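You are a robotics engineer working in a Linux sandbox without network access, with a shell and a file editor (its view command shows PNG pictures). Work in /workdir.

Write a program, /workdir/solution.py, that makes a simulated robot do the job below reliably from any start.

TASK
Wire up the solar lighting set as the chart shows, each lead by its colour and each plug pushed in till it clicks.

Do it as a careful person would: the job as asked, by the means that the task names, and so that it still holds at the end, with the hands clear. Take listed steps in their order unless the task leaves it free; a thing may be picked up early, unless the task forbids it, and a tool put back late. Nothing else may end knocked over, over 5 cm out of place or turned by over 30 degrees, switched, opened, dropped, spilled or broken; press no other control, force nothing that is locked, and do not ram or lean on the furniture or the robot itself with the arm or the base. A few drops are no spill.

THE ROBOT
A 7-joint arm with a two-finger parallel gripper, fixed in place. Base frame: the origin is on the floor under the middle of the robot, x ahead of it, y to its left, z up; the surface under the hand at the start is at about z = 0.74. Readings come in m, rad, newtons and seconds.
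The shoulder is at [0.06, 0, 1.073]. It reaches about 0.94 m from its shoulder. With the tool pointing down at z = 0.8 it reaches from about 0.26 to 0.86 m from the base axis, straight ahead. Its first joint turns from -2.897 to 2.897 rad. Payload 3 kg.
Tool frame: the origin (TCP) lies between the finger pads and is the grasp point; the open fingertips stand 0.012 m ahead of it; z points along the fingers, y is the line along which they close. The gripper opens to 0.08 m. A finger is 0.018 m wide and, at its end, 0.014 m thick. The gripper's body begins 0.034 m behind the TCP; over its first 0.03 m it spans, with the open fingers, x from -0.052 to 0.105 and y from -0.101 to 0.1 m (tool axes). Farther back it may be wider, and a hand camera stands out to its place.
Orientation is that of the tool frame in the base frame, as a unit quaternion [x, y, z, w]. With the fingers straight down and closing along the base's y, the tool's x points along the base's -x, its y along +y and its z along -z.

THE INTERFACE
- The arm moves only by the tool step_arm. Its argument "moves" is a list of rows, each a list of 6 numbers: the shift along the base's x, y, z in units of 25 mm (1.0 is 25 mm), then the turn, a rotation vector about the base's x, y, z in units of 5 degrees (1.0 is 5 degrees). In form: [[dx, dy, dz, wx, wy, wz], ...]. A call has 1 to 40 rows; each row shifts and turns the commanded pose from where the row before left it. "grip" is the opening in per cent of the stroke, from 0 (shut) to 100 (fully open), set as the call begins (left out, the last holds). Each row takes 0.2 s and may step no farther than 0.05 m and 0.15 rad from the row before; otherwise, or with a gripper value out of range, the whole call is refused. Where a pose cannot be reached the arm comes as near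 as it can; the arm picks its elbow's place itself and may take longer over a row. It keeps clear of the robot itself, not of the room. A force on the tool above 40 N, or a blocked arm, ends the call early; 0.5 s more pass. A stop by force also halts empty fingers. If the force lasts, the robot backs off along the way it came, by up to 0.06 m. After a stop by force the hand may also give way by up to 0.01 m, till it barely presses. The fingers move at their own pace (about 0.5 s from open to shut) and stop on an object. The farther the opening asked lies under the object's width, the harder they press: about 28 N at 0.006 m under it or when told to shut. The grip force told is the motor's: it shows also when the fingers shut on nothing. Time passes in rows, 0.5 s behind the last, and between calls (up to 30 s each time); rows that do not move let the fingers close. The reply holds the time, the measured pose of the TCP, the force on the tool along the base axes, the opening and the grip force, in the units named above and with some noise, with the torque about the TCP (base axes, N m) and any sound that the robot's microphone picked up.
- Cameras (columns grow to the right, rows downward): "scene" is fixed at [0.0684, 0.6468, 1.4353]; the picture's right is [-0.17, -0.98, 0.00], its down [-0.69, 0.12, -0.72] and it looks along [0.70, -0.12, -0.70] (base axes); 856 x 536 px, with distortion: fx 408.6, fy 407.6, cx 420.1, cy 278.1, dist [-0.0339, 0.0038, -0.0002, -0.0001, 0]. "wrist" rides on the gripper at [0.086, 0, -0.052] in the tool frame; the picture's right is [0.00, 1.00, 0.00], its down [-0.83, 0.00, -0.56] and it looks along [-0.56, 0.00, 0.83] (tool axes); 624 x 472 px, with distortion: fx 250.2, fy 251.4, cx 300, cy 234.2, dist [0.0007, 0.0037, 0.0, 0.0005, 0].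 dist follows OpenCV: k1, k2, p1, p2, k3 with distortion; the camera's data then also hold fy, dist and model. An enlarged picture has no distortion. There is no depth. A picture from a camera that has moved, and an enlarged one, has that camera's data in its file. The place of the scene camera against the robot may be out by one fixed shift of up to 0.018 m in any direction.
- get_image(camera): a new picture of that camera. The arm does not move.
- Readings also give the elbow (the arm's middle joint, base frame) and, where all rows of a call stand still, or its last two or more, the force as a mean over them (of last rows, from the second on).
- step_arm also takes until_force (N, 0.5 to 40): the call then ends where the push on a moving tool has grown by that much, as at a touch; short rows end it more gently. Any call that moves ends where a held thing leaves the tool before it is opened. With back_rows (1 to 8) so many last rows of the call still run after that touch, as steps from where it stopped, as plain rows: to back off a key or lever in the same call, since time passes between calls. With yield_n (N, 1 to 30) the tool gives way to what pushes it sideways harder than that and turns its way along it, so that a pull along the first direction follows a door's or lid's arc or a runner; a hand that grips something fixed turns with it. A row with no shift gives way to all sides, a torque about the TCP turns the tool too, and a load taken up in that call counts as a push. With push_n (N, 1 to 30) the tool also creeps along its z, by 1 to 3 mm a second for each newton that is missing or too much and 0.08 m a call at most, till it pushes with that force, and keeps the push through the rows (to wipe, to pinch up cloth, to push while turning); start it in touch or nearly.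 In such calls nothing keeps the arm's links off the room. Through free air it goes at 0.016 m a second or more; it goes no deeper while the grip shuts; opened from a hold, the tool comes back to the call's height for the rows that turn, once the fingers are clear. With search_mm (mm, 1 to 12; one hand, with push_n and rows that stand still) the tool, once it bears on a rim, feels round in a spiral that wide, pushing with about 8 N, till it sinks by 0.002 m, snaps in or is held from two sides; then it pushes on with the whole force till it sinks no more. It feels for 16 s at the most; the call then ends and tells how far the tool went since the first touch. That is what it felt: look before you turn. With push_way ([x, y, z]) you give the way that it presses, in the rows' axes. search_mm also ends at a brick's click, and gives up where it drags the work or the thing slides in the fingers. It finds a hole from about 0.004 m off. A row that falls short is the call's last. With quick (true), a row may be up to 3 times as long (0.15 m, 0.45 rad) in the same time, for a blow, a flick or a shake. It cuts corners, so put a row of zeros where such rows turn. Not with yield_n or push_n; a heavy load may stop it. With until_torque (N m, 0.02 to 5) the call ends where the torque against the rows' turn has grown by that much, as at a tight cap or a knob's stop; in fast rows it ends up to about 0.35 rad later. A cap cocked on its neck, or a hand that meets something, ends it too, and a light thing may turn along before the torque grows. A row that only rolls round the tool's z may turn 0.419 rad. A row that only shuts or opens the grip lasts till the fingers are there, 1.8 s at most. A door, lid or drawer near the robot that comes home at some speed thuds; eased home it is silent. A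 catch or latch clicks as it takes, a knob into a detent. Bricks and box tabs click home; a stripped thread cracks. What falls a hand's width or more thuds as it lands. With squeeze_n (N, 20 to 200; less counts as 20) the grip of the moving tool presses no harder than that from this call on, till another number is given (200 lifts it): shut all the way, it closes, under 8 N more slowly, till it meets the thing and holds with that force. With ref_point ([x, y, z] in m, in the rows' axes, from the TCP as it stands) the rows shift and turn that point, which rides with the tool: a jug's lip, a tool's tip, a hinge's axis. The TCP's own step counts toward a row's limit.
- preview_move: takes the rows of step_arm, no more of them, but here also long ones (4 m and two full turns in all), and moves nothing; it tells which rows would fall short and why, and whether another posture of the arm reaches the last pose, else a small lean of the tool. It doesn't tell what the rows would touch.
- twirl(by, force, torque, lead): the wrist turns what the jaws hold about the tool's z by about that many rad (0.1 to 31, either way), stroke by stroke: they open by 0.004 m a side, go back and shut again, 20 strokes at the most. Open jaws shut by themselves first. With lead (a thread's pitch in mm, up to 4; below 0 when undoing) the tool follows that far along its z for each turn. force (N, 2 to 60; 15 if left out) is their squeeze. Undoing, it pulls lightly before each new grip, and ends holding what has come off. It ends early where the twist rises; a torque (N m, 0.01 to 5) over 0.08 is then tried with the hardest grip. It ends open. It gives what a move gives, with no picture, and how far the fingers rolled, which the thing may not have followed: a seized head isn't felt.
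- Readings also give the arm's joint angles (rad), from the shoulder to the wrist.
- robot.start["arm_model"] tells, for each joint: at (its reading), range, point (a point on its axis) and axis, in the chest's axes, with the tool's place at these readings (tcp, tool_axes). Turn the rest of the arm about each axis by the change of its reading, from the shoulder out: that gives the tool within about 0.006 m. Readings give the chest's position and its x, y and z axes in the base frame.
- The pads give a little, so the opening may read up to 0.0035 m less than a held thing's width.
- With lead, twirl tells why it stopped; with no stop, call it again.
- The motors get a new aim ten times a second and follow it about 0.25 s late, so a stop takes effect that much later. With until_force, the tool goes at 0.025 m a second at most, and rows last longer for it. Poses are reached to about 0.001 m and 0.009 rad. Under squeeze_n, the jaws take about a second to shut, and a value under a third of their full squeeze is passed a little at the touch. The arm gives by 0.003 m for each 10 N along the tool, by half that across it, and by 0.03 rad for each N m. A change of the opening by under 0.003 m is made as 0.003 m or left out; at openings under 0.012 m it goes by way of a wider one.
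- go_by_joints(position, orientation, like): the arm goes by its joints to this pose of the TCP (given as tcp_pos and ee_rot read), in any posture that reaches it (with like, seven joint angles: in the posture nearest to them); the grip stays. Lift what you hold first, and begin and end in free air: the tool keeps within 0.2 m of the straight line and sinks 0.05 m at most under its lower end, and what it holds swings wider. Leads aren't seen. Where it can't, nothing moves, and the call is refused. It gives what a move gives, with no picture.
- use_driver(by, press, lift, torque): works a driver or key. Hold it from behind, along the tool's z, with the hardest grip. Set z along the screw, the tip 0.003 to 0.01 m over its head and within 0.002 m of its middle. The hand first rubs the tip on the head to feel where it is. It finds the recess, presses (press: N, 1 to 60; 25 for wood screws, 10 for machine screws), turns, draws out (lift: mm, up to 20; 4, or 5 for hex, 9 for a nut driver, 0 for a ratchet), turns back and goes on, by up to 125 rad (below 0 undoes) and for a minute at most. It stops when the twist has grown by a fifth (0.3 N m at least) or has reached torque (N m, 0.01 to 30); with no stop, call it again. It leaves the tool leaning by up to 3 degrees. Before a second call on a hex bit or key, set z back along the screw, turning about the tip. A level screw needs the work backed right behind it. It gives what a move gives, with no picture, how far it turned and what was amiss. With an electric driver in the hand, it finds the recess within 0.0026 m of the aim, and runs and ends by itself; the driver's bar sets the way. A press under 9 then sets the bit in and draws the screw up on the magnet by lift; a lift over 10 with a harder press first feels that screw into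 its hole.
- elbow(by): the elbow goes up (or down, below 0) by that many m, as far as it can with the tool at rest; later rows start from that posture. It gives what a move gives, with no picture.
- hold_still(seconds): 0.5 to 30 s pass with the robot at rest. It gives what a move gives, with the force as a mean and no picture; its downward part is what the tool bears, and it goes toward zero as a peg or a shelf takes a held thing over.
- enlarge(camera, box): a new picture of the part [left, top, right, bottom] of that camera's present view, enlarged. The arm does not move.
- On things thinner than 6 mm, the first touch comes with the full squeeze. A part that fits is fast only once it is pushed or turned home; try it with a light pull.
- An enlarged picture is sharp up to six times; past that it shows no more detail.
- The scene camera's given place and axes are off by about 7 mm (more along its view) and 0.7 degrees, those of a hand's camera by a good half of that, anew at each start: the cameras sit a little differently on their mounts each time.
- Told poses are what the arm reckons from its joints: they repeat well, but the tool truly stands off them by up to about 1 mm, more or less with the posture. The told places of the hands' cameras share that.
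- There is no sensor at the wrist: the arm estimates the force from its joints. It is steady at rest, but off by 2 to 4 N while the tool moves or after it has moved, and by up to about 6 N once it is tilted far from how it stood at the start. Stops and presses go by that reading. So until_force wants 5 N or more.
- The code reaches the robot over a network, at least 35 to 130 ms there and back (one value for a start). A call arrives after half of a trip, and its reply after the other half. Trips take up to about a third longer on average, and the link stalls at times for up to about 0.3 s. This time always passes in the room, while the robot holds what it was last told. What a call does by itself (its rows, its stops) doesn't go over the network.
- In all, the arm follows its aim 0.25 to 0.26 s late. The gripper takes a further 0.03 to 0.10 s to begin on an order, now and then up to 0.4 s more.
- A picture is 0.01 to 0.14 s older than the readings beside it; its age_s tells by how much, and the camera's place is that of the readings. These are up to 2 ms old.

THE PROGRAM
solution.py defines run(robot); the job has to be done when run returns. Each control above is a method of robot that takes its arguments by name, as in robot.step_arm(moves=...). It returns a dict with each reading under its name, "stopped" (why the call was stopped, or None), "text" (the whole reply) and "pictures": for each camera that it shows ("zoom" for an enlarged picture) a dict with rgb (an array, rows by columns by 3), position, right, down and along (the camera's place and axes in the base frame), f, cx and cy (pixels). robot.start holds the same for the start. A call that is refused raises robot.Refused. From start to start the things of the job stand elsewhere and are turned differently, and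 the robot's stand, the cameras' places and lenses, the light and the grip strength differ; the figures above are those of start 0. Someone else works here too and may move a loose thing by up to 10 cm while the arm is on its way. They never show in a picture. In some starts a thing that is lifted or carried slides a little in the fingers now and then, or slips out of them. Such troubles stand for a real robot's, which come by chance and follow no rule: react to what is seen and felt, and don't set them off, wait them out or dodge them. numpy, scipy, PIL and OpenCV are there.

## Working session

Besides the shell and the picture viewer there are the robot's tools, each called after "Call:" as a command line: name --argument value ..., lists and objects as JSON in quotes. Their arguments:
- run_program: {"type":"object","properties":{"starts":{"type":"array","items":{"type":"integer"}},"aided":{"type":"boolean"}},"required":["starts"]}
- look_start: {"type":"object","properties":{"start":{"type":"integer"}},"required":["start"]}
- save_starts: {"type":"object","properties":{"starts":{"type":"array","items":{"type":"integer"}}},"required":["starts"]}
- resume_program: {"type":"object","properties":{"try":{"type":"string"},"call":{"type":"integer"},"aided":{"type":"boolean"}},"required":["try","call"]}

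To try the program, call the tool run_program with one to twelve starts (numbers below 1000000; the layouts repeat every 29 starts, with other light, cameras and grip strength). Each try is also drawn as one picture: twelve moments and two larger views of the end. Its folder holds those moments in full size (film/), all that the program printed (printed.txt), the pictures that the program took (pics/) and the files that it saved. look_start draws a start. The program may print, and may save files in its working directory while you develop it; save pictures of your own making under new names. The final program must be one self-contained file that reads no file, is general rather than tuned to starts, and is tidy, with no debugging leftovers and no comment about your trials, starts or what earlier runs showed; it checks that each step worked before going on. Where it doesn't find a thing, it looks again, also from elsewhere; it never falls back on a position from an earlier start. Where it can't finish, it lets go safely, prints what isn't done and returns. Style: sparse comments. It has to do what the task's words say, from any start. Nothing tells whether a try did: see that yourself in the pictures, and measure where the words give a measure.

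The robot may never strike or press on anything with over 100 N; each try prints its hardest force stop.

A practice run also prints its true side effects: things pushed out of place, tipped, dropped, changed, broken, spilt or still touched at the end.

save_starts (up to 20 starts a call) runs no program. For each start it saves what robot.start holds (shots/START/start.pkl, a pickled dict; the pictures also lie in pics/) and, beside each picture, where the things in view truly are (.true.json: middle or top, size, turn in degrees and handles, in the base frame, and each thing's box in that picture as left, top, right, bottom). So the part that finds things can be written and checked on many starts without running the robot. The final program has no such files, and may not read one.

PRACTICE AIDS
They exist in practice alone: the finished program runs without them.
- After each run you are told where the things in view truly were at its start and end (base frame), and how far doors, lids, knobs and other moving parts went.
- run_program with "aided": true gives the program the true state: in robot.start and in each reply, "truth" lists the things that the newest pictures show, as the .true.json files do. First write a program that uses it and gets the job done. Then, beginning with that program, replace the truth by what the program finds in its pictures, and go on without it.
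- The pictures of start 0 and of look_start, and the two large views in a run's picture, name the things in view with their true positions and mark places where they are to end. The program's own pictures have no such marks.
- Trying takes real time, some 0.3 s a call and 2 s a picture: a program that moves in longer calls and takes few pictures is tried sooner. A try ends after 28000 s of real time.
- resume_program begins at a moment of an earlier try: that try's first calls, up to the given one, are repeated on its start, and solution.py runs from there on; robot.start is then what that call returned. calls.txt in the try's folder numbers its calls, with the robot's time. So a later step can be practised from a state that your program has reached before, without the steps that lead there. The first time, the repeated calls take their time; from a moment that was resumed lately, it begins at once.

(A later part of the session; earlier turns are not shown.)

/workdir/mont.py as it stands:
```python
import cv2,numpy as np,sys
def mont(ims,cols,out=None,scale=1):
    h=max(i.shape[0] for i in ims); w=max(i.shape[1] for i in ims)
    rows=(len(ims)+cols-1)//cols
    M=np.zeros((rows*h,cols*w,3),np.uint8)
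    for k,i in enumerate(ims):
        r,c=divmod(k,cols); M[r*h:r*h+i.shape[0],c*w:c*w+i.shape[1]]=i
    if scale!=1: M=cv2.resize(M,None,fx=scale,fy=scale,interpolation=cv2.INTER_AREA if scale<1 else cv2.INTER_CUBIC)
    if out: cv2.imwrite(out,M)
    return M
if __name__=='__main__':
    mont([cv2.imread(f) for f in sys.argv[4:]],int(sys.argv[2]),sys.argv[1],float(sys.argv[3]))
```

```bash
cd /workdir && cat src/b_board.py src/c_chart.py; cat shim.py; cat lg.sh mkres.py sv.py
```

```text
class Board:
    """The plane of the devices' faces: ahead points into it, left runs along it."""

    def __init__(self, middle, yaw, length):
        self.middle, self.yaw, self.length = np.r_[middle[:2], TABLE], yaw, length
        self.ahead, self.left = heading(yaw), heading(yaw + np.pi / 2)
        self.sockets = None

    def at(self, gap, side, height=0.0):
        return self.middle - gap * self.ahead + side * self.left + height * UP

    def gap(self, points):
        return (self.middle - points) @ self.ahead

    def side(self, points):
        return (points - self.middle) @ self.left


def is_cloth(tint):
    red, green, blue = np.moveaxis(tint, -1, 0)
    return (green > 0.35) & (np.abs(red - green) < 0.16 * green) & (np.abs(blue - green) < 0.14 * green)


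def is_wood(tint):
    red, green, blue = np.moveaxis(tint, -1, 0)
    return (green > 0.3) & (red > 1.4 * green) & (red < 2.3 * green) & (blue < green) & (blue > 0.6 * green)


def spot_board(view):
    """Finds the board by its front edge: cloth before it, wood on it and devices above it."""
    cloth = cloth_colour(view.rgb)
    if cloth is None:
        return None
    tint = view.rgb / cloth
    facing = np.arctan2(view.axes[2, 1], view.axes[2, 0])
    rays = np.array([heading(facing + turn) for turn in np.arange(-1.4, 1.4, 0.005)])
    floor = np.r_[view.place[:2], TABLE] + np.arange(0.1, 1.0, 0.002)[:, None, None] * rays
    seen = view.sample(floor, tint)
    before = ndimage.uniform_filter1d(is_cloth(seen).astype(float), 6, axis=0)
    after = ndimage.uniform_filter1d(is_wood(seen).astype(float), 5, axis=0)
    step = np.roll(before, 5, axis=0) + np.roll(after, -3, axis=0)
    step += 0.1 * np.gradient(seen[..., 0] - seen[..., 1], axis=0)
    edge = floor[(step > 1.4) & (step == ndimage.maximum_filter1d(step, 15, axis=0))]
    if len(edge) < 40:
        return None
    above = view.sample(edge[None] + SOCKET_HEIGHT * UP, tint)[0]
    edge = edge[~is_wood(above) & above.any(1)]
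    if len(edge) < 40:
        return None

    best = []
    for yaw in np.arange(-np.pi / 2, np.pi / 2, 0.005):
        depth = edge @ heading(yaw)
        order = np.sort(depth)
        counts = np.searchsorted(order, order + 0.008) - np.arange(len(order))
        if counts.max() > len(best):
            best = edge[np.abs(depth - order[counts.argmax()] - 0.004) <= 0.0041]
    centre = best.mean(0)
    ahead = np.r_[np.linalg.svd(best[:, :2] - centre[:2], full_matrices=False)[2][1], 0.0]
    ahead *= np.sign(ahead @ centre)
    line = Board(centre + BOARD_LEDGE * ahead, np.arctan2(ahead[1], ahead[0]), 0.0)
    sides = np.sort(line.side(best))
    sides = max(np.split(sides, np.flatnonzero(np.diff(sides) > 0.1) + 1), key=len)
    band = view.sample(grid(line.at(0, 0, SOCKET_HEIGHT), line.left, UP,
                            np.arange(sides[0], sides[-1] + 0.004, 0.004), np.zeros(1)), tint)[0]
    if sides[-1] - sides[0] < 0.2 or is_wood(band).mean() > 0.4:
        return None
    return Board(line.at(0, (sides[0] + sides[-1]) / 2), line.yaw, sides[-1] - sides[0])


def peaks(score, least, apart):
    """Rows of (column, row, score) of the local maxima, best first, to a fraction of a pixel."""
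    found = []
    tops = (score > least) & (score == ndimage.maximum_filter(score, apart))
    for row, column in np.argwhere(tops[1:-1, 1:-1]) + 1:
        place = []
        for low, top, high in (score[row, column - 1:column + 2], score[row - 1:row + 2, column]):
            place.append(0.5 * (low - high) / min(low - 2 * top + high, -1e-9))
        found.append((column + place[0], row + place[1], score[row, column]))
    return np.array(sorted(found, key=lambda peak: -peak[2])).reshape(-1, 3)


def correlate(grey, template, mask):
    margin = len(template) // 2
    score = cv2.matchTemplate(np.pad(grey, margin, "edge").astype(np.float32), template.astype(np.float32),
                              cv2.TM_CCOEFF_NORMED, mask=mask.astype(np.float32))
    return np.nan_to_num(score, posinf=0.0, neginf=0.0)


def spot_sockets(view, board):
    """Points on the face plane where a dark disc with a brighter rim stands on a plain face."""
    pixel, margin = 0.0003, 24
    sides = np.arange(-board.length / 2, board.length / 2, pixel)
    heights = np.arange(-0.026, 0.026, pixel)
    origin = board.at(0, 0, SOCKET_HEIGHT)
    points = grid(origin, board.left, UP, sides, heights)
    grey = view.sample(points).max(2)
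    radius = np.hypot(*np.mgrid[-margin:margin + 1, -margin:margin + 1]) * pixel
    score = np.max([correlate(grey, np.clip((radius - size) / 0.0006 + 0.5, 0, 1), radius < size + 0.0006)
                    for size in SOCKET_RADIUS * np.array([0.9, 1.0, 1.1])], axis=0)
    score[ndimage.minimum_filter(view.sees(points), 2 * margin + 3, mode="constant") == 0] = 0.0
    found = []
    for column, row, _ in peaks(score, 0.7, 31):
        patch = grey[int(row) - margin:int(row) + margin + 1, int(column) - margin:int(column) + margin + 1]
        contrast = np.percentile(patch[radius < 0.0043], 85) - np.median(patch[radius < 0.002])
        if patch[(radius > 0.0052) & (radius < 0.0072)].std() < 0.16 * contrast:
            found.append(origin + (sides[0] + column * pixel) * board.left + (heights[0] + row * pixel) * UP)
    return found


def fit_sockets(sightings, board, mount):
    """Fits the row of sockets and the camera's mount to (view, point) sightings; None if too few."""
    sightings = sorted(sightings, key=lambda sighting: -board.side(sighting[1]))
    sides = np.array([board.side(point) for _, point in sightings])
    groups = np.split(np.arange(len(sides)), np.flatnonzero(np.diff(sides) < -0.018) + 1)
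    groups = [group for group in groups if len(group) >= 2]
    if len(groups) != SOCKETS:
        return None
    marks = [(number, sightings[i][0], sightings[i][0].project(sightings[i][1]))
             for number, group in enumerate(groups) for i in group]
    views = {view for _, view, _ in marks}

    def unpack(values):
        plane = Board(board.at(values[6], 0), board.yaw + values[7], board.length)
        plane.sockets = np.array([plane.at(gap, side, SOCKET_HEIGHT + values[8] + height)
                                  for gap, side, height in values[9:].reshape(-1, 3)])
        for view in views:
            view.remount(values[:6])
        return plane

    def misses(values):
        sockets = unpack(values).sockets
        return np.array([(view.project(sockets[number]) - pixel) / view.focal
                         * np.linalg.norm(sockets[number] - view.place) for number, view, pixel in marks])

    first = np.r_[mount, 0, 0, 0, np.ravel([(0, sides[group].mean(), 0) for group in groups])]
    spread = np.r_[[0.01] * 3, [0.02] * 3, 0.05, 0.1, 0.001, [0.0003, 1.0, 0.0003] * SOCKETS]
    values = least_squares(lambda values: np.r_[misses(values).ravel() / 0.0002, (values - first) / spread],
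                           first, loss="soft_l1", x_scale=0.001).x
    good = np.linalg.norm(misses(values), axis=1) < 0.0008
    counts = np.bincount([number for number, _, _ in marks], good)
    return (unpack(values), values[:6]) if counts.min() >= 2 and good.mean() > 0.8 else None


def spot_dots(grey):
    """The chart's row of terminal dots, from left to right."""
    down, across = np.mgrid[-13:14, -13:14]
    radius = np.hypot(down, across)
    score = np.max([correlate(grey, np.clip(radius - size + 0.5, 0, 1),
                              (radius < size + 4) & ((down < 0) | (np.abs(across) > 0.85 * size) & (down < size)))
                    for size in (5.0, 6.0, 7.0, 8.0)], axis=0)
    dots = peaks(score, 0.75, 15)[:40]
    best = np.zeros((0, 3))
    for first, second in itertools.combinations(dots[:, :2], 2):
        run, rise = second - first
        if abs(run) > 100 and abs(rise) < 0.2 * abs(run):
            row = dots[np.abs(dots[:, 1] - first[1] - (dots[:, 0] - first[0]) * rise / run) < 2.5]
            best = row if row[:, 2].sum() > best[:, 2].sum() else best
    return best[np.argsort(best[:, 0]), :2] if len(best) == SOCKETS else None


def pairings(items):
    if not items:
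        yield []
    for other in items[1:]:
        for rest in pairings([item for item in items[1:] if item != other]):
            yield [(items[0], other)] + rest


def read_chart(view):
    """The wires as (colour, socket, socket), with the sockets counted from the left; None if unclear."""
    rgb = view.rgb[::-1, ::-1].astype(np.float32)
    tone = rgb / np.maximum(cv2.blur(cv2.dilate(cv2.blur(rgb, (3, 3)), np.ones((25, 25))), (15, 15)), 1)
    dots = spot_dots(tone[..., 0])
    if dots is None:
        return None
    width = np.linalg.norm(dots[-1] - dots[0]) / 95
    along = (dots[-1] - dots[0]) / np.linalg.norm(dots[-1] - dots[0])

    def tones(points, channel=0):
        return ndimage.map_coordinates(tone[..., channel], np.moveaxis(points, -1, 0)[::-1], order=1, mode="nearest")

    def outlined(points, direction):
        reach = np.multiply.outer(np.linspace(0.6, 1.5, 7) * width, [-direction[1], direction[0]])[:, None]
        darkest = np.maximum(tones(points + reach).min(0), tones(points - reach).min(0))
        return np.clip((tones(points) - darkest) / 0.2, 0, 1)

    steps = np.arange(2 * width, 40 * width)[:, None]
    corners, colours = [], []
    for dot in dots:
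        legs = []
        for angle in np.arctan2(along[1], along[0]) + np.pi / 2 + np.arange(-0.3, 0.3, 0.01):
            points = dot + steps * heading(angle)[:2]
            gain = np.cumsum(outlined(points, heading(angle)) * tones(points) - 0.4)
            legs.append((gain.max(), points[:gain.argmax() + 1], heading(angle)[:2]))
        _, points, direction = max(legs, key=lambda leg: leg[0])
        corners.append(points[-1] + width * direction)
        red, green, blue = (np.median(tones(points, channel)) for channel in range(3))
        colours.append("red" if green < 0.55 * red else "yellow" if blue < 0.65 * red else "white")

    joined = {}
    for first, second in itertools.combinations(range(SOCKETS), 2):
        run = corners[second] - corners[first]
        length = np.linalg.norm(run)
        line = corners[first] + np.linspace(1.5 * width, length - 1.5 * width, 60)[:, None] * run / length
        level = abs(run[1] * along[0] - run[0] * along[1]) < 3 * width
        fill = max(outlined(line + np.linspace([0, left], [0, right], 60), along).mean()
                   for left, right in itertools.product(np.linspace(-width, width, 7), repeat=2))
        joined[first, second] = fill if level and colours[first] == colours[second] else 0.0
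    wires = max(pairings(list(range(SOCKETS))), key=lambda pairs: sum(joined[pair] for pair in pairs))
    if min(joined[pair] for pair in wires) < 0.55:
        return None
    return [(colours[first], first, second) for first, second in wires]


import pickle, time
np.set_printoptions(linewidth=200, suppress=True, precision=4)
LOG = []; TRUTH = [None]; NCALL = [0]
class Spy:
    def __init__(s, r): s.r = r; s.start = r.start; s.Refused = r.Refused; s.t = 0
    def __getattr__(s, n):
        f = getattr(s.r, n)
        def g(**k):
            o = f(**k); NCALL[0] += 1
            if o.get('truth'): TRUTH[0] = o['truth']
            if 't' in o: s.t = o['t']
            if n != 'preview_move' and 'tcp_pos' in o:
                LOG.append(('call', NCALL[0], n, {a: b for a, b in o.items() if a not in ('pictures', 'truth')}))
                if o.get('stopped') or o.get('heard') or 'out of reach' in o['text']:
                    print('   #%d %s stopped=%s heard=%s F=%s w=%.4f %s' % (NCALL[0], n, str(o.get('stopped'))[:70], o.get('heard'), o['ft_force'], o['gripper_width'], 'REACH' if 'out of reach' in o['text'] else ''))
            return o
        return g
def patch(owner, name, after):
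    f = owner[name] if isinstance(owner, dict) else getattr(owner, name)
    def g(*a, **k):
        o = f(*a, **k); after(o, *a, **k); return o
    owner.__setitem__(name, g) if isinstance(owner, dict) else setattr(owner, name, g)
JOB = [None]
def show(p):
    if p is None: return 'None'
    b = JOB[0].board
    return '%s[g%.1f s%.1f z%.1f y%.1f p%.1f]' % (p.colour[0].upper(), b.gap(p.front) * 1e3, b.side(p.front) * 1e3, (p.front[2] - TABLE) * 1e3, np.degrees(wrap(p.yaw - b.yaw)), np.degrees(p.pitch))
def plain(p): return (p.colour, p.front, p.yaw, p.pitch, p.socket)
def truth_of(p):
    t = TRUTH[0]
    if not t: return ''
    t = t['things'] if isinstance(t, dict) else t
    c = p.at(.0155); ts = [x for x in t if x['name'] == p.colour + ' plug']
    if not ts: return ''
    x = min(ts, key=lambda x: np.linalg.norm(np.array(x['centre']) - c)); d = c - np.array(x['centre'])
    return 'err(fwd %.1f lat %.1f z %.1f yaw %.1f) tilt %s' % (d @ p.axis * 1e3, d @ p.left * 1e3, d[2] * 1e3, np.degrees(wrap(p.yaw - np.radians(x['yaw'] + 90))), x.get('tilt'))
def a_look(v, cam, points=None):
    v.call = NCALL[0]; LOG.append(('view', v.call, {k: x for k, x in v.__dict__.items() if k != 'rgb'}, TRUTH[0]))
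patch(Camera, 'look', a_look)
def a_fit(o, plug, views, cloth, spread, **k):
    LOG.append(('fit', [v.call for v in views], plain(plug), plain(o[0]), o[1], spread))
    print('  fit #%s %s -> %s q=%.2f %s' % (views[-1].call, show(plug), show(o[0]), o[1], truth_of(o[0])))
patch(globals(), 'fit_plug', a_fit)
def a_survey(o, job, *a, **k):
    ps = job.room.plugs
    LOG.append(('survey', NCALL[0], dict(job.seated), [plain(p) for p in ps], [p.cable for p in ps], [p.doubt for p in ps], list(job.tried)))
    print('survey #%d t=%.0f seated=%s n=%d %s' % (NCALL[0], job.arm.robot.t, ''.join(map(str, sorted(job.seated))), len(ps), ' '.join('HIDDEN ' + show(p) for p in ps if p.doubt >= Plan.NO_LINK)))
patch(Job, 'survey', a_survey)
def a_sock(o, job):
    LOG.append(('board', dict(job.board.__dict__), job.camera.mount, job.camera.cloth, job.wires))
    print('board', job.board.middle, '%.2f' % np.degrees(job.board.yaw), 'mount', job.camera.mount * 1e3, 'cloth', job.camera.cloth, '#', NCALL[0])
patch(Job, 'locate_sockets', a_sock)
def ps(job, g): return 'g%.0f s%.0f z%.0f y%.0f' % (job.board.gap(g[:3]) * 1e3, job.board.side(g[:3]) * 1e3, (g[2] - TABLE) * 1e3, np.degrees(g[3] - job.board.yaw))
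patch(Job, 'insert', lambda o, job, hold, socket: print('  insert #%d' % NCALL[0], socket, o, 'w=%.4f' % job.arm.width, 'tilt %.1f' % np.degrees(hold.tilt)))
patch(Job, 'close_on', lambda o, job, g, w: print('  %s #%d %s w=%.4f' % ('grasp' if o else 'BLOCKED', NCALL[0], ps(job, g), job.arm.width), '' if o else job.arm.now - g))
patch(Job, 'put_down', lambda o, job: print('  PUT DOWN #%d' % NCALL[0]))
patch(Job, 'press_home', lambda o, job, s: print('  PRESS #%d' % NCALL[0], s, s in job.seated))
patch(Job, 'move_cable', lambda o, job, paths: print('  cable #%d' % NCALL[0], o, ps(job, paths[0][0]), '->', ps(job, paths[0][-1]), 'top %.0f' % ((paths[0][4][2] - TABLE) * 1e3)))
_lg = Job.let_go
def let_go(job, opening):
    if job.arm.width < 0.0012: print('  EMPTY at let_go #%d' % NCALL[0], ps(job, job.arm.now))
    _lg(job, opening)
Job.let_go = let_go
patch(Arm, 'hindrance', lambda o, *a: o and print('  hindrance #%d' % NCALL[0], o[o.find('('):][:60]))
patch(Arm, 'swing', lambda o, arm, g, e: (o and e == 1) or print('  swing #%d' % NCALL[0], e, o))
patch(Job, '__init__', lambda o, job, robot: JOB.__setitem__(0, job))
_run = run
def run(robot):
    t = time.time()
    try: _run(Spy(robot))
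    finally:
        pickle.dump(LOG, open('log.pkl', 'wb'))
        print(' ' * 3000); print('END seated', sorted(JOB[0].seated), 'calls', NCALL[0], 'real %.0f' % (time.time() - t))
#!/bin/bash
# compact log; second argument: only the unusual lines
grep -v '^ *$' runs/$1/printed.txt | sed -e 's/stopped in row [0-9]*: the force on the tool changed by as much as was aske/TOUCH/' -e 's/step_arm //' -e 's/stopped=None //' -e 's/heard=None //' -e 's/  fit \(#[0-9]*\) [A-Z]\[[^]]*\] ->/ fit \1/' | grep -v -e 'heard=snap' | if [ -n "$2" ]; then grep -v -e '^ fit.*q=\(0.[789]\|1\)' -e 'insert.*True' -e ' grasp .*w=0.0\(11\|03\|02\)' -e '^survey.*n=10 $' -e '^board' -e '^All five'; else cat; fi | cut -c1-150
# usage: mkres.py run call [experiment.py] : build solution.py that resumes with the state logged in that run
import sys,subprocess
from dv import *
R=Run(sys.argv[1]); call=int(sys.argv[2])
sv=[e for e in R.surveys if e[1]>=call]
seated=(sv[0] if sv else R.surveys[-1])[2]
pj=json.load(open(R.dir+'/pics/000_wrist.json'))
s='''
def resumed(robot):
    r=Spy(robot); r.start=dict(robot.start); NCALL[0]=%d
    r.start['pictures']={'wrist':dict(f=%r,cx=%r,cy=%r,rgb=np.zeros((472,624,3)))}
    job=Job(r)
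    job.board=Board(np.array(%r),%r,%r); job.board.sockets=np.array(%r)
    job.camera.mount=np.array(%r); job.camera.cloth=np.array(%r); job.wires=%r; job.seated=%r
    LOG.append(('board', dict(job.board.__dict__), job.camera.mount, job.camera.cloth, job.wires))
    return job
def run(robot):
    t=time.time(); job=resumed(robot)
    try: experiment(job)
    except GiveUp as e: print('GiveUp',e)
    finally:
        pickle.dump(LOG, open('log.pkl', 'wb')); print('END seated', sorted(job.seated), 'calls', NCALL[0], 'real %%.0f' %% (time.time() - t))
def experiment(job): job.wire_up()
'''%(call,pj['f'],pj['cx'],pj['cy'],R.board.middle.tolist(),float(R.board.yaw),float(R.board.length),R.board.sockets.tolist(),R.mount.tolist(),R.cloth.tolist(),R.wires,seated)
if len(sys.argv)>3: s+=open(sys.argv[3]).read()
open('tmp/res.py','w').write(s); subprocess.run(['./build.sh','tmp/res.py'])
# sv.py run a b : survey plans between calls (real colours)
import sys
from dv import *
ims=[]
args=sys.argv[1:]
while args:
    R=Run(args[0]); a,b=int(args[1]),int(args[2]); args=args[3:]
    for e in R.surveys:
        if a<=e[1]<=b:
            B=R.board; vs=[R.view(e[1]-1),R.view(e[1])]; S=.0016
            pts=grid(B.at(-.03,.46,.0065),-B.left,-B.ahead,np.arange(0,.92,S),np.arange(0,.5,S))
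            im=np.maximum(*[cv2.GaussianBlur(v.sample(pts),(0,0),.5) for v in vs]); im=np.ascontiguousarray((im*100/R.cloth[1]).clip(0,255).astype(np.uint8)[...,::-1])
            eye=vs[0].place
            def px(p):
                p=eye+(p-eye)*((TABLE+.0065-eye[2])/(p-eye)[...,2])[...,None]
                return np.round(np.stack([(.46-B.side(p))/S,(B.gap(p)+.03)/S],-1)).astype(np.int32)
            for p in survey_plugs(e):
                if p.loose_ends():
                    cv2.arrowedLine(im,tuple(px(p.at(.028))),tuple(px(p.front)),(255,0,0),1,tipLength=.3); cv2.polylines(im,[px(p.cable)],False,(255,0,0),1)
            cv2.putText(im,'%s #%d'%(R.dir[5:],e[1]),(5,305),0,.6,(255,255,255),1); ims.append(im)
mont(ims,3 if len(ims)>4 else 2,'tmp/b.png',.9 if len(ims)>4 else 1)
print(len(ims))
```

View /workdir/runs/017_start27/hand.png

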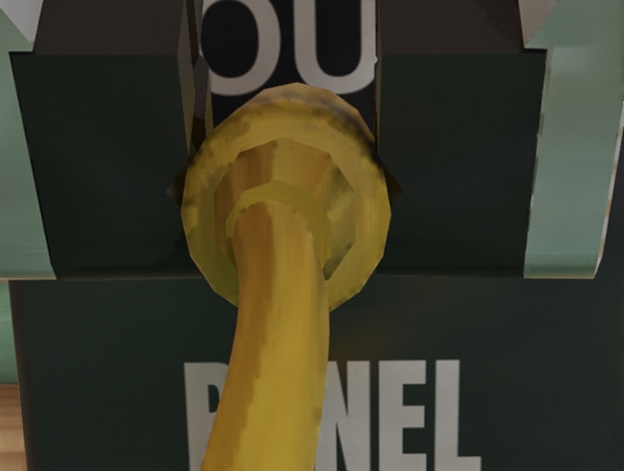

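```bash
cd /workdir && grep -l search_mm *.py src_v1/* ; grep -n search_mm -B8 -A8 e*.py x*.py | head -80; cat t10.py; cat x4.py; ls runs
```

```text
src_v1/f_job.py
import sys
from dv import *
for run in sys.argv[1:]:
    R=Run(run); b=R.board; C={e[1]:e[3] for e in R.calls}; print(run)
    for k,r in C.items():
        if 'snap' in str(r.get('heard')):
            out=[]
            for j in (k-2,k-1,k):
                t=np.array(C[j]['tcp_pos']); sk=np.argmin(np.abs(b.side(b.sockets)-b.side(t))); d=t-b.sockets[sk]
                y,ro,p=Rotation.from_matrix(Rotation.from_quat(C[j]['ee_rot']).as_matrix()*[-1,1,-1]).as_euler('ZXY')
                out.append('g%5.1f s%5.1f z%5.1f y%4.1f'%(-d@b.ahead*1e3,d@b.left*1e3,d[2]*1e3,np.degrees(y-b.yaw)))
            print('  ',k,sk,' | '.join(out))
def experiment(job):
    arm, b = job.arm, job.board
    p = Plug('yellow', b.sockets[0] - .02 * b.ahead, b.yaw)
    v = job.camera.look(p.patch([0.0, PLUG_BODY], [-0.015, 0.015])); cv2.imwrite('hand.png', v.rgb[::-1, ::-1, ::-1])
    t = TRUTH[0]; t = t['things'] if isinstance(t, dict) else t
    x = min([x for x in t if 'plug' in x['name']], key=lambda x: np.linalg.norm(np.array(x['centre']) - arm.tcp))
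    print(x, 'tcp', arm.tcp, arm.now[3:], 'socket', b.sockets[0], 'local', arm.axes.T @ (np.array(x['centre']) - arm.tcp))
002_start1
004_start0
005_start0
006_start0
007_start0
008_start0
009_start0
010_start0
010_start16
010_start26
011_start0
012_start0
013_start0
013_start1
013_start17
013_start18
014_start17
015_start0
016_start0
016_start27
016_start4
017_start27
```

```bash
cd /workdir && ./lg.sh 016_start4 | head -150; cat dv.py; cat t8.py
```

```text
board [0.5922 0.5246 0.74  ] 44.90 mount [ -5.7643 -41.908  -90.9124   3.3552  -7.5079   1.9334] cloth [70. 91. 77.] # 32
survey #36 t=45 seated= n=10 
 fit #40 W[g72.4 s-347.7 z6.9 y19.9 p-0.6] q=0.90 err(fwd -1.8 lat -0.6 z 1.0 yaw -0.2) tilt 90
  grasp #44 g95 s-356 z16 y20 w=0.0117 
  insert #48 9 True w=0.0114 tilt 31.4
survey #54 t=76 seated=9 n=10 
 fit #58 W[g91.8 s-256.8 z6.5 y17.6 p-0.9] q=1.00 err(fwd -1.6 lat -1.1 z -0.2 yaw -0.5) tilt 90
  grasp #62 g115 s-264 z16 y18 w=0.0117 
  insert #66 8 True w=0.0117 tilt 31.3
survey #73 t=108 seated=89 n=10 
  grasp #77 g238 s263 z13 y66 w=0.0036 
  cable #81 True g238 s263 z13 y66 -> g415 s95 z17 y90 top 263
survey #87 t=149 seated=89 n=10 
 fit #91 Y[g51.3 s290.9 z7.6 y-3.8 p-0.9] q=1.00 err(fwd -0.6 lat -1.9 z 0.9 yaw 0.1) tilt 90
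  grasp #95 g75 s292 z16 y-4 w=0.0117 
  insert #99 1 True w=0.0117 tilt 31.5
survey #107 t=182 seated=189 n=10 
 fit #111 Y[g44.8 s376.1 z7.1 y24.0 p-0.7] q=1.00 err(fwd -0.5 lat -1.6 z 0.3 yaw -0.1) tilt 90
  grasp #115 g67 s366 z16 y24 w=0.0117 
  insert #119 0 True w=0.0117 tilt 31.4
survey #125 t=211 seated=0189 n=10 
  grasp #129 g227 s-134 z13 y85 w=0.0034 
  cable #133 True g227 s-134 z13 y85 -> g270 s203 z17 y61 top 261
survey #139 t=251 seated=0189 n=10 
 fit #143 Y[g83.3 s152.7 z7.8 y-24.8 p-1.1] q=1.00 err(fwd -0.7 lat -1.2 z 1.1 yaw 0.1) tilt 90
  grasp #147 g105 s163 z16 y-25 w=0.0114 
  insert #151 2 True w=0.0114 tilt 31.5
survey #159 t=282 seated=01289 n=10 
 fit #163 Y[g97.9 s79.4 z7.1 y-32.2 p-0.7] q=1.00 err(fwd -0.5 lat -0.6 z 0.3 yaw -0.3) tilt 90
  grasp #167 g118 s92 z16 y-32 w=0.0117 
  insert #171 3 True w=0.0117 tilt 31.6
survey #179 t=314 seated=012389 n=10 
 fit #183 W[g95.9 s-35.5 z6.9 y11.7 p-0.9] q=1.00 err(fwd -1.1 lat -0.5 z 1.1 yaw -0.4) tilt 90
  grasp #187 g119 s-40 z16 y12 w=0.0117 
  insert #191 7 True w=0.0117 tilt 31.4
survey #197 t=341 seated=0123789 n=10 
 fit #201 W[g115.8 s43.7 z6.8 y63.0 p0.3] q=0.97 err(fwd -1.2 lat -0.7 z -0.3 yaw -0.1) tilt 90
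  grasp #205 g127 s22 z16 y63 w=0.0117 
  insert #209 5 True w=0.0117 tilt 31.5
survey #215 t=370 seated=01235789 n=10 
  grasp #219 g429 s96 z13 y-89 w=0.0023 
  EMPTY at let_go #220 g254 s98 z264 y-89
  cable #222 True g429 s96 z13 y-89 -> g340 s5 z17 y-90 top 263
survey #240 t=424 seated=01235789 n=10 HIDDEN R[g-41.3 s374.4 z6.5 y87.5 p0.0]
   #243 stopped=TOUCH F=[1.0, -0.8, 3.4] w=0.0159 
  BLOCKED #243 g149 s125 z13 y-134 w=0.0159 [ 0.0013 -0.0002  0.0164  0.0006  0.0014 -0.0014]
  cable #245 True g149 s125 z13 y-134 -> g174 s-115 z17 y-0 top 83
   #247 heard=thud F=[0.1, -1.5, -0.2] w=0.0796 
survey #249 t=445 seated=01235789 n=10 
  grasp #253 g156 s132 z13 y-86 w=0.0029 
  cable #259 True g156 s132 z13 y-86 -> g334 s-10 z17 y90 top 287
survey #265 t=494 seated=01235789 n=10 
  grasp #269 g299 s50 z13 y24 w=0.0031 
  cable #273 True g299 s50 z13 y24 -> g325 s20 z17 y90 top 263
survey #277 t=529 seated=01235789 n=10 
  grasp #281 g325 s4 z13 y-82 w=0.0031 
  cable #285 True g325 s4 z13 y-82 -> g351 s-25 z17 y-90 top 274
survey #289 t=565 seated=01235789 n=10 
   #292 stopped=TOUCH F=[-1.1, -2.3, 4.9] w=0.0153 
  grasp #293 g368 s-9 z13 y74 w=0.0031 
  cable #297 True g368 s-9 z13 y74 -> g360 s-10 z17 y90 top 268
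survey #311 t=613 seated=01235789 n=10 
   #314 stopped=TOUCH F=[0.9, -1.2, 1.9] w=0.0161 
  BLOCKED #314 g363 s3 z13 y74 w=0.0161 [ 0.0005 -0.0009  0.0038 -0.0029  0.0038 -0.0024]
  cable #316 True g363 s3 z13 y74 -> g343 s20 z17 y90 top 280
survey #320 t=628 seated=01235789 n=10 
  grasp #324 g327 s-54 z13 y-17 w=0.0031 
  cable #328 True g327 s-54 z13 y-17 -> g370 s-40 z17 y-90 top 263
survey #332 t=664 seated=01235789 n=10 
   #336 stopped=stopped in row 1: the force on the tool passed its limit at 40 N (the  F=[0.2, -1.9, -0.6] w=0.0034 
  grasp #336 g353 s10 z13 y31 w=0.0034 
  cable #340 True g353 s10 z13 y31 -> g376 s-25 z17 y90 top 269
survey #354 t=713 seated=01235789 n=10 
   #357 stopped=TOUCH F=[-1.1, -2.5, 3.0] w=0.0156 
  BLOCKED #357 g391 s-50 z13 y-43 w=0.0156 [ 0.0003  0.0006  0.0036 -0.0045 -0.0019  0.006 ]
  cable #359 True g391 s-50 z13 y-43 -> g315 s20 z17 y-90 top 268
survey #373 t=741 seated=01235789 n=10 
  grasp #377 g386 s-62 z13 y-43 w=0.0034 
  cable #381 True g386 s-62 z13 y-43 -> g373 s-55 z17 y-90 top 266
survey #399 t=797 seated=01235789 n=8 
Not done, as no remaining plug could be found and taken: the red lead from socket 5 to socket 7 is not fully plugged in.
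END seated [0, 1, 2, 3, 5, 7, 8, 9] calls 399 real 951
import pickle,glob,numpy as np,cv2
from mont import mont
np.set_printoptions(linewidth=200,suppress=True,precision=4)
for _f in sorted(glob.glob('src/[a-y]_*.py')): exec(compile(open(_f).read(),_f,'exec'))
def mk(d):
    v=View.__new__(View); v.__dict__.update(d); return v
def views(run):
    o=pickle.load(open(glob.glob('runs/%s*/views.pkl'%run)[0],'rb'))
    return {k:(mk(d) if isinstance(d,dict) else d) for k,d in o.items()}
def up(v): return np.ascontiguousarray(v.rgb[::-1,::-1,::-1])
import os,json
class Run:
    def __init__(s,name):
        s.dir=sorted(glob.glob('runs/%s'%name))[-1]
        s.log=pickle.load(open(s.dir+'/log.pkl','rb'))
        s.vs=[e for e in s.log if e[0]=='view']
        fs=sorted(glob.glob(s.dir+'/pics/*.png'),key=lambda f:int(os.path.basename(f).split('_')[0]))
        fs=[f for f in fs if not os.path.basename(f).startswith('000')]
        s.files=dict(zip([e[1] for e in s.vs],fs)); assert len(fs)==len(s.vs),(len(fs),len(s.vs))
        b=[e for e in s.log if e[0]=='board']
        if b:
            s.board=Board.__new__(Board); s.board.__dict__.update(b[0][1]); s.mount,s.cloth,s.wires=b[0][2:5]
        s.calls=[e for e in s.log if e[0]=='call']
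        s.surveys=[e for e in s.log if e[0]=='survey']; s.fits=[e for e in s.log if e[0]=='fit']
    def view(s,call):
        e=[e for e in s.vs if e[1]==call][0]
        v=mk(e[2]); v.rgb=cv2.imread(s.files[call])[...,::-1].copy(); v.truth=e[3]; return v
    def plan(s,call):
        return Plan([s.view(call-1),s.view(call)],s.board,s.cloth)
def draw_plan(P,plugs):
    s=P.layers
    im=(s['yellow'][...,None]*[0,255,255]+s['red'][...,None]*[0,0,255]+s['white'][...,None]*[255,200,200]).clip(0,255).astype(np.uint8)//3*2
    px=lambda p:np.round(((P.flatten(p)-P.origin)@P.frame.T/P.PIXEL)[...,::-1]).astype(np.int32)
    for p in plugs:
        cv2.arrowedLine(im,tuple(px(p.at(.028))),tuple(px(p.front)),(0,255,0),1,tipLength=.3)
        if p.cable is not None: cv2.polylines(im,[px(p.cable)],False,(255,0,0),1)
    return np.ascontiguousarray(im[:400,::-1][:,160:1160])
def draw_fit(v,p,crop=None):
    im=v.rgb.copy()
    pl,n,sc=outline(p,v)
    for q in v.project(body_points(p,pl,PLUG_RADIUS)): cv2.circle(im,tuple(np.round(q*8).astype(int)),8,(0,255,255),-1,cv2.LINE_AA,3)
    if crop:
        c=np.round(v.project(p.at(.014))).astype(int); x=int(np.clip(c[0]-crop,0,624-2*crop)); y=int(np.clip(c[1]-crop,0,472-2*crop))
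        im=im[y:y+2*crop,x:x+2*crop]
    return np.ascontiguousarray(im[::-1,::-1,::-1])

def survey_plugs(e):
    ps=[Plug(*p) for p in e[3]]
    for k,p in enumerate(ps): p.cable=e[4][k]; p.doubt=e[5][k]; p.mate=ps[k^1]
    return ps
import sys,time
from dv import *
def ideal(P,plugs,seated,R):
    return Planner(Room(R.board,R.wires,seated,plugs),P,[])
ims=[]
for run,idx in (('013_start0',[0,2,4]),('013_start1',[0,4,13,14]),('013_start17',[0,1,3,8]),('013_start18',[0])):
    R=Run(run); b=R.board
    for i in idx:
        e=R.surveys[i]; P=R.plan(e[1]); ps=survey_plugs(e)
        t=time.time(); pl=ideal(P,ps,e[2],R); ch=pl.choices(); t=time.time()-t
        im=draw_plan(P,ps); im[np.ascontiguousarray(P.table[:400,::-1][:,160:1160])<.5]+=np.uint8(40)
        px=lambda p:(int(1319-160-((p-P.origin)@P.frame[1])/P.PIXEL),int((p-P.origin)@P.frame[0]/P.PIXEL))
        for k,c in enumerate(ch[:4]):
            if isinstance(c,Plug): cv2.putText(im,str(k),px(c.front),0,.9,(255,255,0),2)
            else:
                p=c[0]; cv2.polylines(im,[np.array([px(q[:3]) for q in p])],False,(0,128+127*(k==0),255*(k>0)),1+(k==0)); cv2.putText(im,str(k),px(p[0][:3]),0,.9,(0,255,0),2); cv2.circle(im,px(p[-1][:3]),5,(0,255,0),-1)
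        cv2.putText(im,'%s %d %.1fs'%(run,i,t),(10,385),0,.8,(255,255,255),2); ims.append(im)
mont(ims,3,'tmp/a.png',.55)
```

```bash
cd /workdir && grep -n search_mm -B12 -A12 src_v1/f_job.py; python3 sv.py 016_start4 36 290
```

```text
130-        return self.arm.move(*path, self.before(socket, 0.022), speed=0.02) and self.holding()
131-
132-    def insert(self, socket):
133-        arm = self.arm
134-        plug = self.in_hand()
135-        view = self.camera.look(plug.patch([0.0, PLUG_BODY], [-0.01, 0.01]))
136-        fit_plug(plug, [view], self.camera.cloth, [0.002, 0.0005, 0.003, 0.01, 0.03])
137-        arm.step(self.before(socket, 0.012))
138-        arm.sounds = ""
139-        arm.step(self.before(socket, -0.007), speed=0.003, until_force=22)
140-        if "snap" not in arm.sounds:
141-            arm.step(self.before(socket, 0.012))
142:            arm.step(arm.aim, push_n=22, push_way=self.board.ahead.tolist(), search_mm=5)
143-            arm.aim = arm.now.copy()
144-        if "snap" not in arm.sounds:
145-            arm.step(self.before(socket, 0.03), speed=0.01)
146-            return False
147-        arm.step(shifted(arm.aim, (arm.tcp - arm.aim[:3]) @ self.board.ahead * self.board.ahead))
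148-        self.seated[socket] = plug.colour
149-        return True
150-
151-    def let_go(self):
152-        arm = self.arm
153-        arm.grip(OPENING + 0.004)
154-        self.held = None
16
```

View /workdir/tmp/b.png

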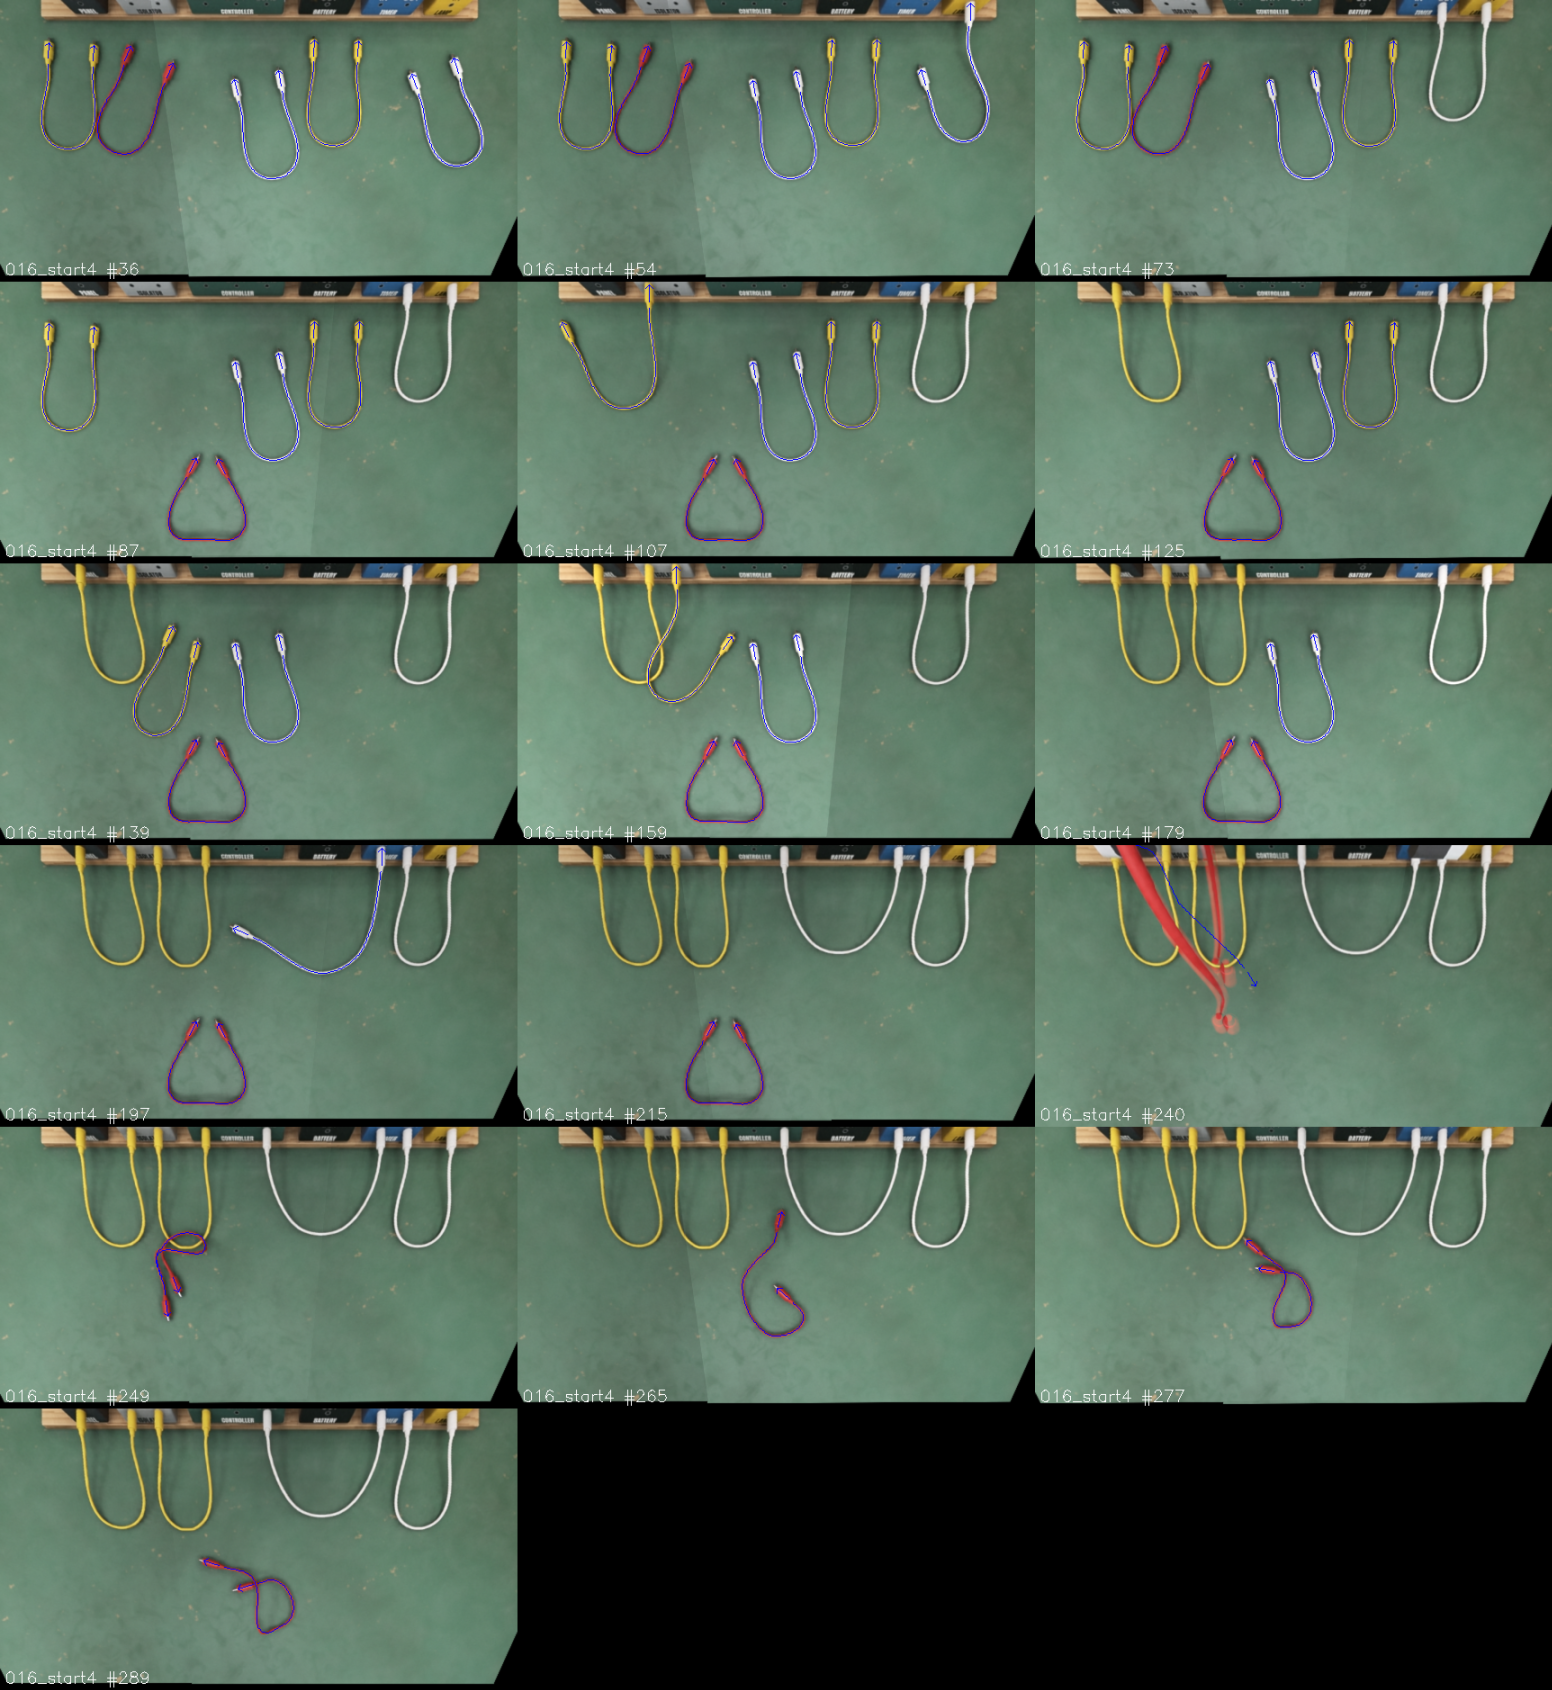

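```bash
cd /workdir && python3 t10.py 016_start0 016_start27 016_start4; ./lg.sh 016_start0 q; ./lg.sh 016_start27 q
```

```text
016_start0
   44 1 g 46.6 s  2.1 z  8.5 y-0.3 | g 38.6 s  1.9 z  8.8 y-0.3 | g 21.8 s  0.9 z  8.6 y-0.3
   63 0 g 46.4 s  0.1 z 10.0 y 0.2 | g 37.9 s  0.0 z 10.7 y 0.3 | g 22.8 s  1.3 z 10.4 y 0.4
   81 8 g 45.7 s -0.4 z 11.7 y 0.2 | g 38.5 s -0.2 z 11.0 y 0.2 | g 22.7 s  0.4 z 10.4 y 0.4
   101 9 g 45.0 s -0.1 z  9.2 y 0.0 | g 37.3 s -0.5 z  9.9 y 0.0 | g 21.9 s  0.2 z  9.2 y 0.2
   131 5 g 43.9 s -1.1 z  9.9 y 0.4 | g 36.3 s -0.9 z 10.4 y 0.4 | g 21.3 s  0.2 z  9.8 y 0.4
   151 7 g 45.6 s -1.0 z 10.1 y-0.1 | g 38.2 s -0.6 z  9.8 y-0.1 | g 22.3 s  0.2 z  8.5 y 0.4
   206 3 g 45.7 s  0.7 z  9.5 y 0.2 | g 37.9 s  0.2 z  9.4 y 0.2 | g 21.8 s  0.3 z  9.5 y 0.2
   224 2 g 44.5 s  0.9 z 10.4 y 0.3 | g 36.9 s  0.3 z  8.7 y 0.2 | g 20.8 s  0.3 z  9.7 y 0.2
   254 4 g 44.3 s  1.1 z  6.7 y-0.1 | g 36.1 s  1.5 z  6.9 y-0.3 | g 22.0 s  0.7 z  6.9 y-0.2
   274 6 g 47.2 s  0.5 z  8.6 y-0.4 | g 39.2 s  0.2 z  8.9 y-0.3 | g 22.5 s  0.3 z  9.2 y-0.2
016_start27
   44 1 g 44.5 s  1.1 z  9.6 y 0.3 | g 37.3 s  0.6 z  9.7 y 0.3 | g 22.7 s -0.5 z  9.6 y-0.0
   102 0 g 42.5 s  0.5 z 11.4 y 0.1 | g 34.2 s  0.9 z 11.8 y 0.2 | g 21.7 s -0.4 z 10.6 y-0.4
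   134 9 g 44.3 s  0.2 z 11.3 y-0.1 | g 36.2 s  0.3 z 10.9 y-0.2 | g 21.1 s -0.5 z 10.2 y-0.0
   154 8 g 48.5 s -1.1 z  8.3 y-0.1 | g 40.6 s -0.9 z  7.9 y 0.0 | g 24.0 s -0.9 z  8.3 y 0.2
   196 5 g 46.4 s -0.0 z  8.1 y-0.3 | g 38.4 s  0.4 z  7.9 y-0.4 | g 23.1 s -0.5 z  8.9 y-0.3
   228 7 g 44.4 s  0.6 z  8.5 y 0.1 | g 36.6 s  0.5 z  8.3 y 0.1 | g 21.8 s -0.4 z  9.1 y 0.1
   258 6 g 46.6 s  0.4 z  8.9 y 0.2 | g 38.4 s  1.7 z  8.4 y 0.3 | g 22.8 s  0.0 z  9.1 y 0.2
   276 4 g 47.7 s  1.5 z  9.7 y 0.1 | g 39.7 s  1.0 z 10.2 y 0.1 | g 22.2 s -0.4 z  9.9 y-0.2
   308 3 g 44.8 s  1.0 z  9.0 y-0.1 | g 36.8 s  0.5 z  8.6 y-0.0 | g 21.3 s -0.2 z  9.5 y-0.3
   339 2 g 44.9 s -0.1 z  9.6 y-0.1 | g 36.6 s -0.5 z  9.7 y-0.1 | g 21.6 s -0.3 z  9.0 y 0.1
016_start4
   47 9 g 47.2 s  1.1 z  7.5 y 0.2 | g 38.9 s  1.5 z  7.5 y 0.2 | g 23.3 s  0.5 z  7.7 y 0.2
   65 8 g 47.5 s  2.2 z 10.3 y 0.1 | g 39.6 s  2.0 z 10.0 y 0.2 | g 23.8 s  0.4 z  9.8 y-0.0
   98 1 g 44.9 s -1.8 z  9.5 y 0.0 | g 36.9 s -2.5 z  8.9 y 0.1 | g 23.0 s  0.6 z  9.0 y 0.4
   118 0 g 46.0 s -0.1 z  8.1 y 0.2 | g 38.0 s -0.1 z  8.9 y 0.3 | g 23.0 s  0.3 z  7.9 y 0.0
   150 2 g 45.4 s -0.8 z 10.5 y-0.0 | g 37.7 s -0.5 z  9.2 y-0.0 | g 24.3 s  0.5 z  9.2 y 0.1
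   170 3 g 45.9 s -0.3 z  9.4 y-0.2 | g 38.1 s -0.5 z  9.4 y-0.3 | g 23.0 s  0.7 z  9.5 y-0.2
   190 7 g 44.6 s -0.6 z  8.4 y-0.2 | g 37.0 s  0.1 z  8.4 y-0.0 | g 22.2 s  0.3 z  8.4 y-0.1
   208 5 g 45.7 s -0.8 z  9.6 y 0.1 | g 37.7 s -1.3 z  9.1 y 0.2 | g 23.8 s  0.0 z  9.4 y 0.4
  cable #116 True g291 s-183 z13 y-78 -> g385 s50 z17 y-90 top 263
  cable #166 True g276 s189 z13 y66 -> g385 s-55 z17 y90 top 263
  cable #178 True g390 s63 z13 y73 -> g291 s125 z17 y90 top 274
  cable #190 True g296 s115 z13 y-76 -> g280 s125 z17 y-90 top 263
  cable #239 True g390 s-68 z13 y-75 -> g367 s-40 z17 y-90 top 275
END seated [0, 1, 2, 3, 4, 5, 6, 7, 8, 9] calls 281 real 615
   #26 F=[0.1, -0.2, -1.8] w=0.0800 REACH
   #62 stopped=TOUCH F=[-1.8, -1.2, -0.7] w=0.0115 
   #66 stopped=TOUCH F=[-1.7, -1.0, -2.8] w=0.0115 
   #70 stopped=TOUCH F=[4.6, 2.7, -3.3] w=0.0115 
   #74 stopped=TOUCH F=[-2.1, 1.3, -1.6] w=0.0115 
   #78 stopped=TOUCH F=[0.6, -0.8, -2.1] w=0.0115 
   #82 stopped=TOUCH F=[-1.9, -0.6, -2.5] w=0.0115 
  insert #84 0 False w=0.0115 tilt 31.7
  PUT DOWN #85
  cable #119 True g299 s-169 z13 y-87 -> g310 s140 z17 y-90 top 263
   #165 stopped=stopped in row 1: the force on the tool passed its limit at 40 N (the  F=[-1.8, 0.0, -2.7] w=0.0105 
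  grasp #165 g309 s152 z13 y71 w=0.0105 
  cable #167 True g309 s152 z13 y71 -> g337 s140 z17 y90 top 275
  cable #181 True g317 s130 z13 y-80 -> g349 s140 z17 y-90 top 272
  cable #213 True g90 s-34 z13 y-2 -> g138 s-190 z17 y0 top 83
  cable #243 True g235 s16 z13 y-88 -> g339 s20 z17 y-90 top 261
  cable #291 True g351 s150 z13 y84 -> g294 s125 z17 y90 top 261
  grasp #305 g159 s102 z16 y23 w=0.0120 
  cable #323 True g169 s170 z13 y21 -> g138 s170 z17 y-0 top 83
  grasp #335 g112 s173 z16 y3 w=0.0120 
END seated [0, 1, 2, 3, 4, 5, 6, 7, 8, 9] calls 348 real 689
```

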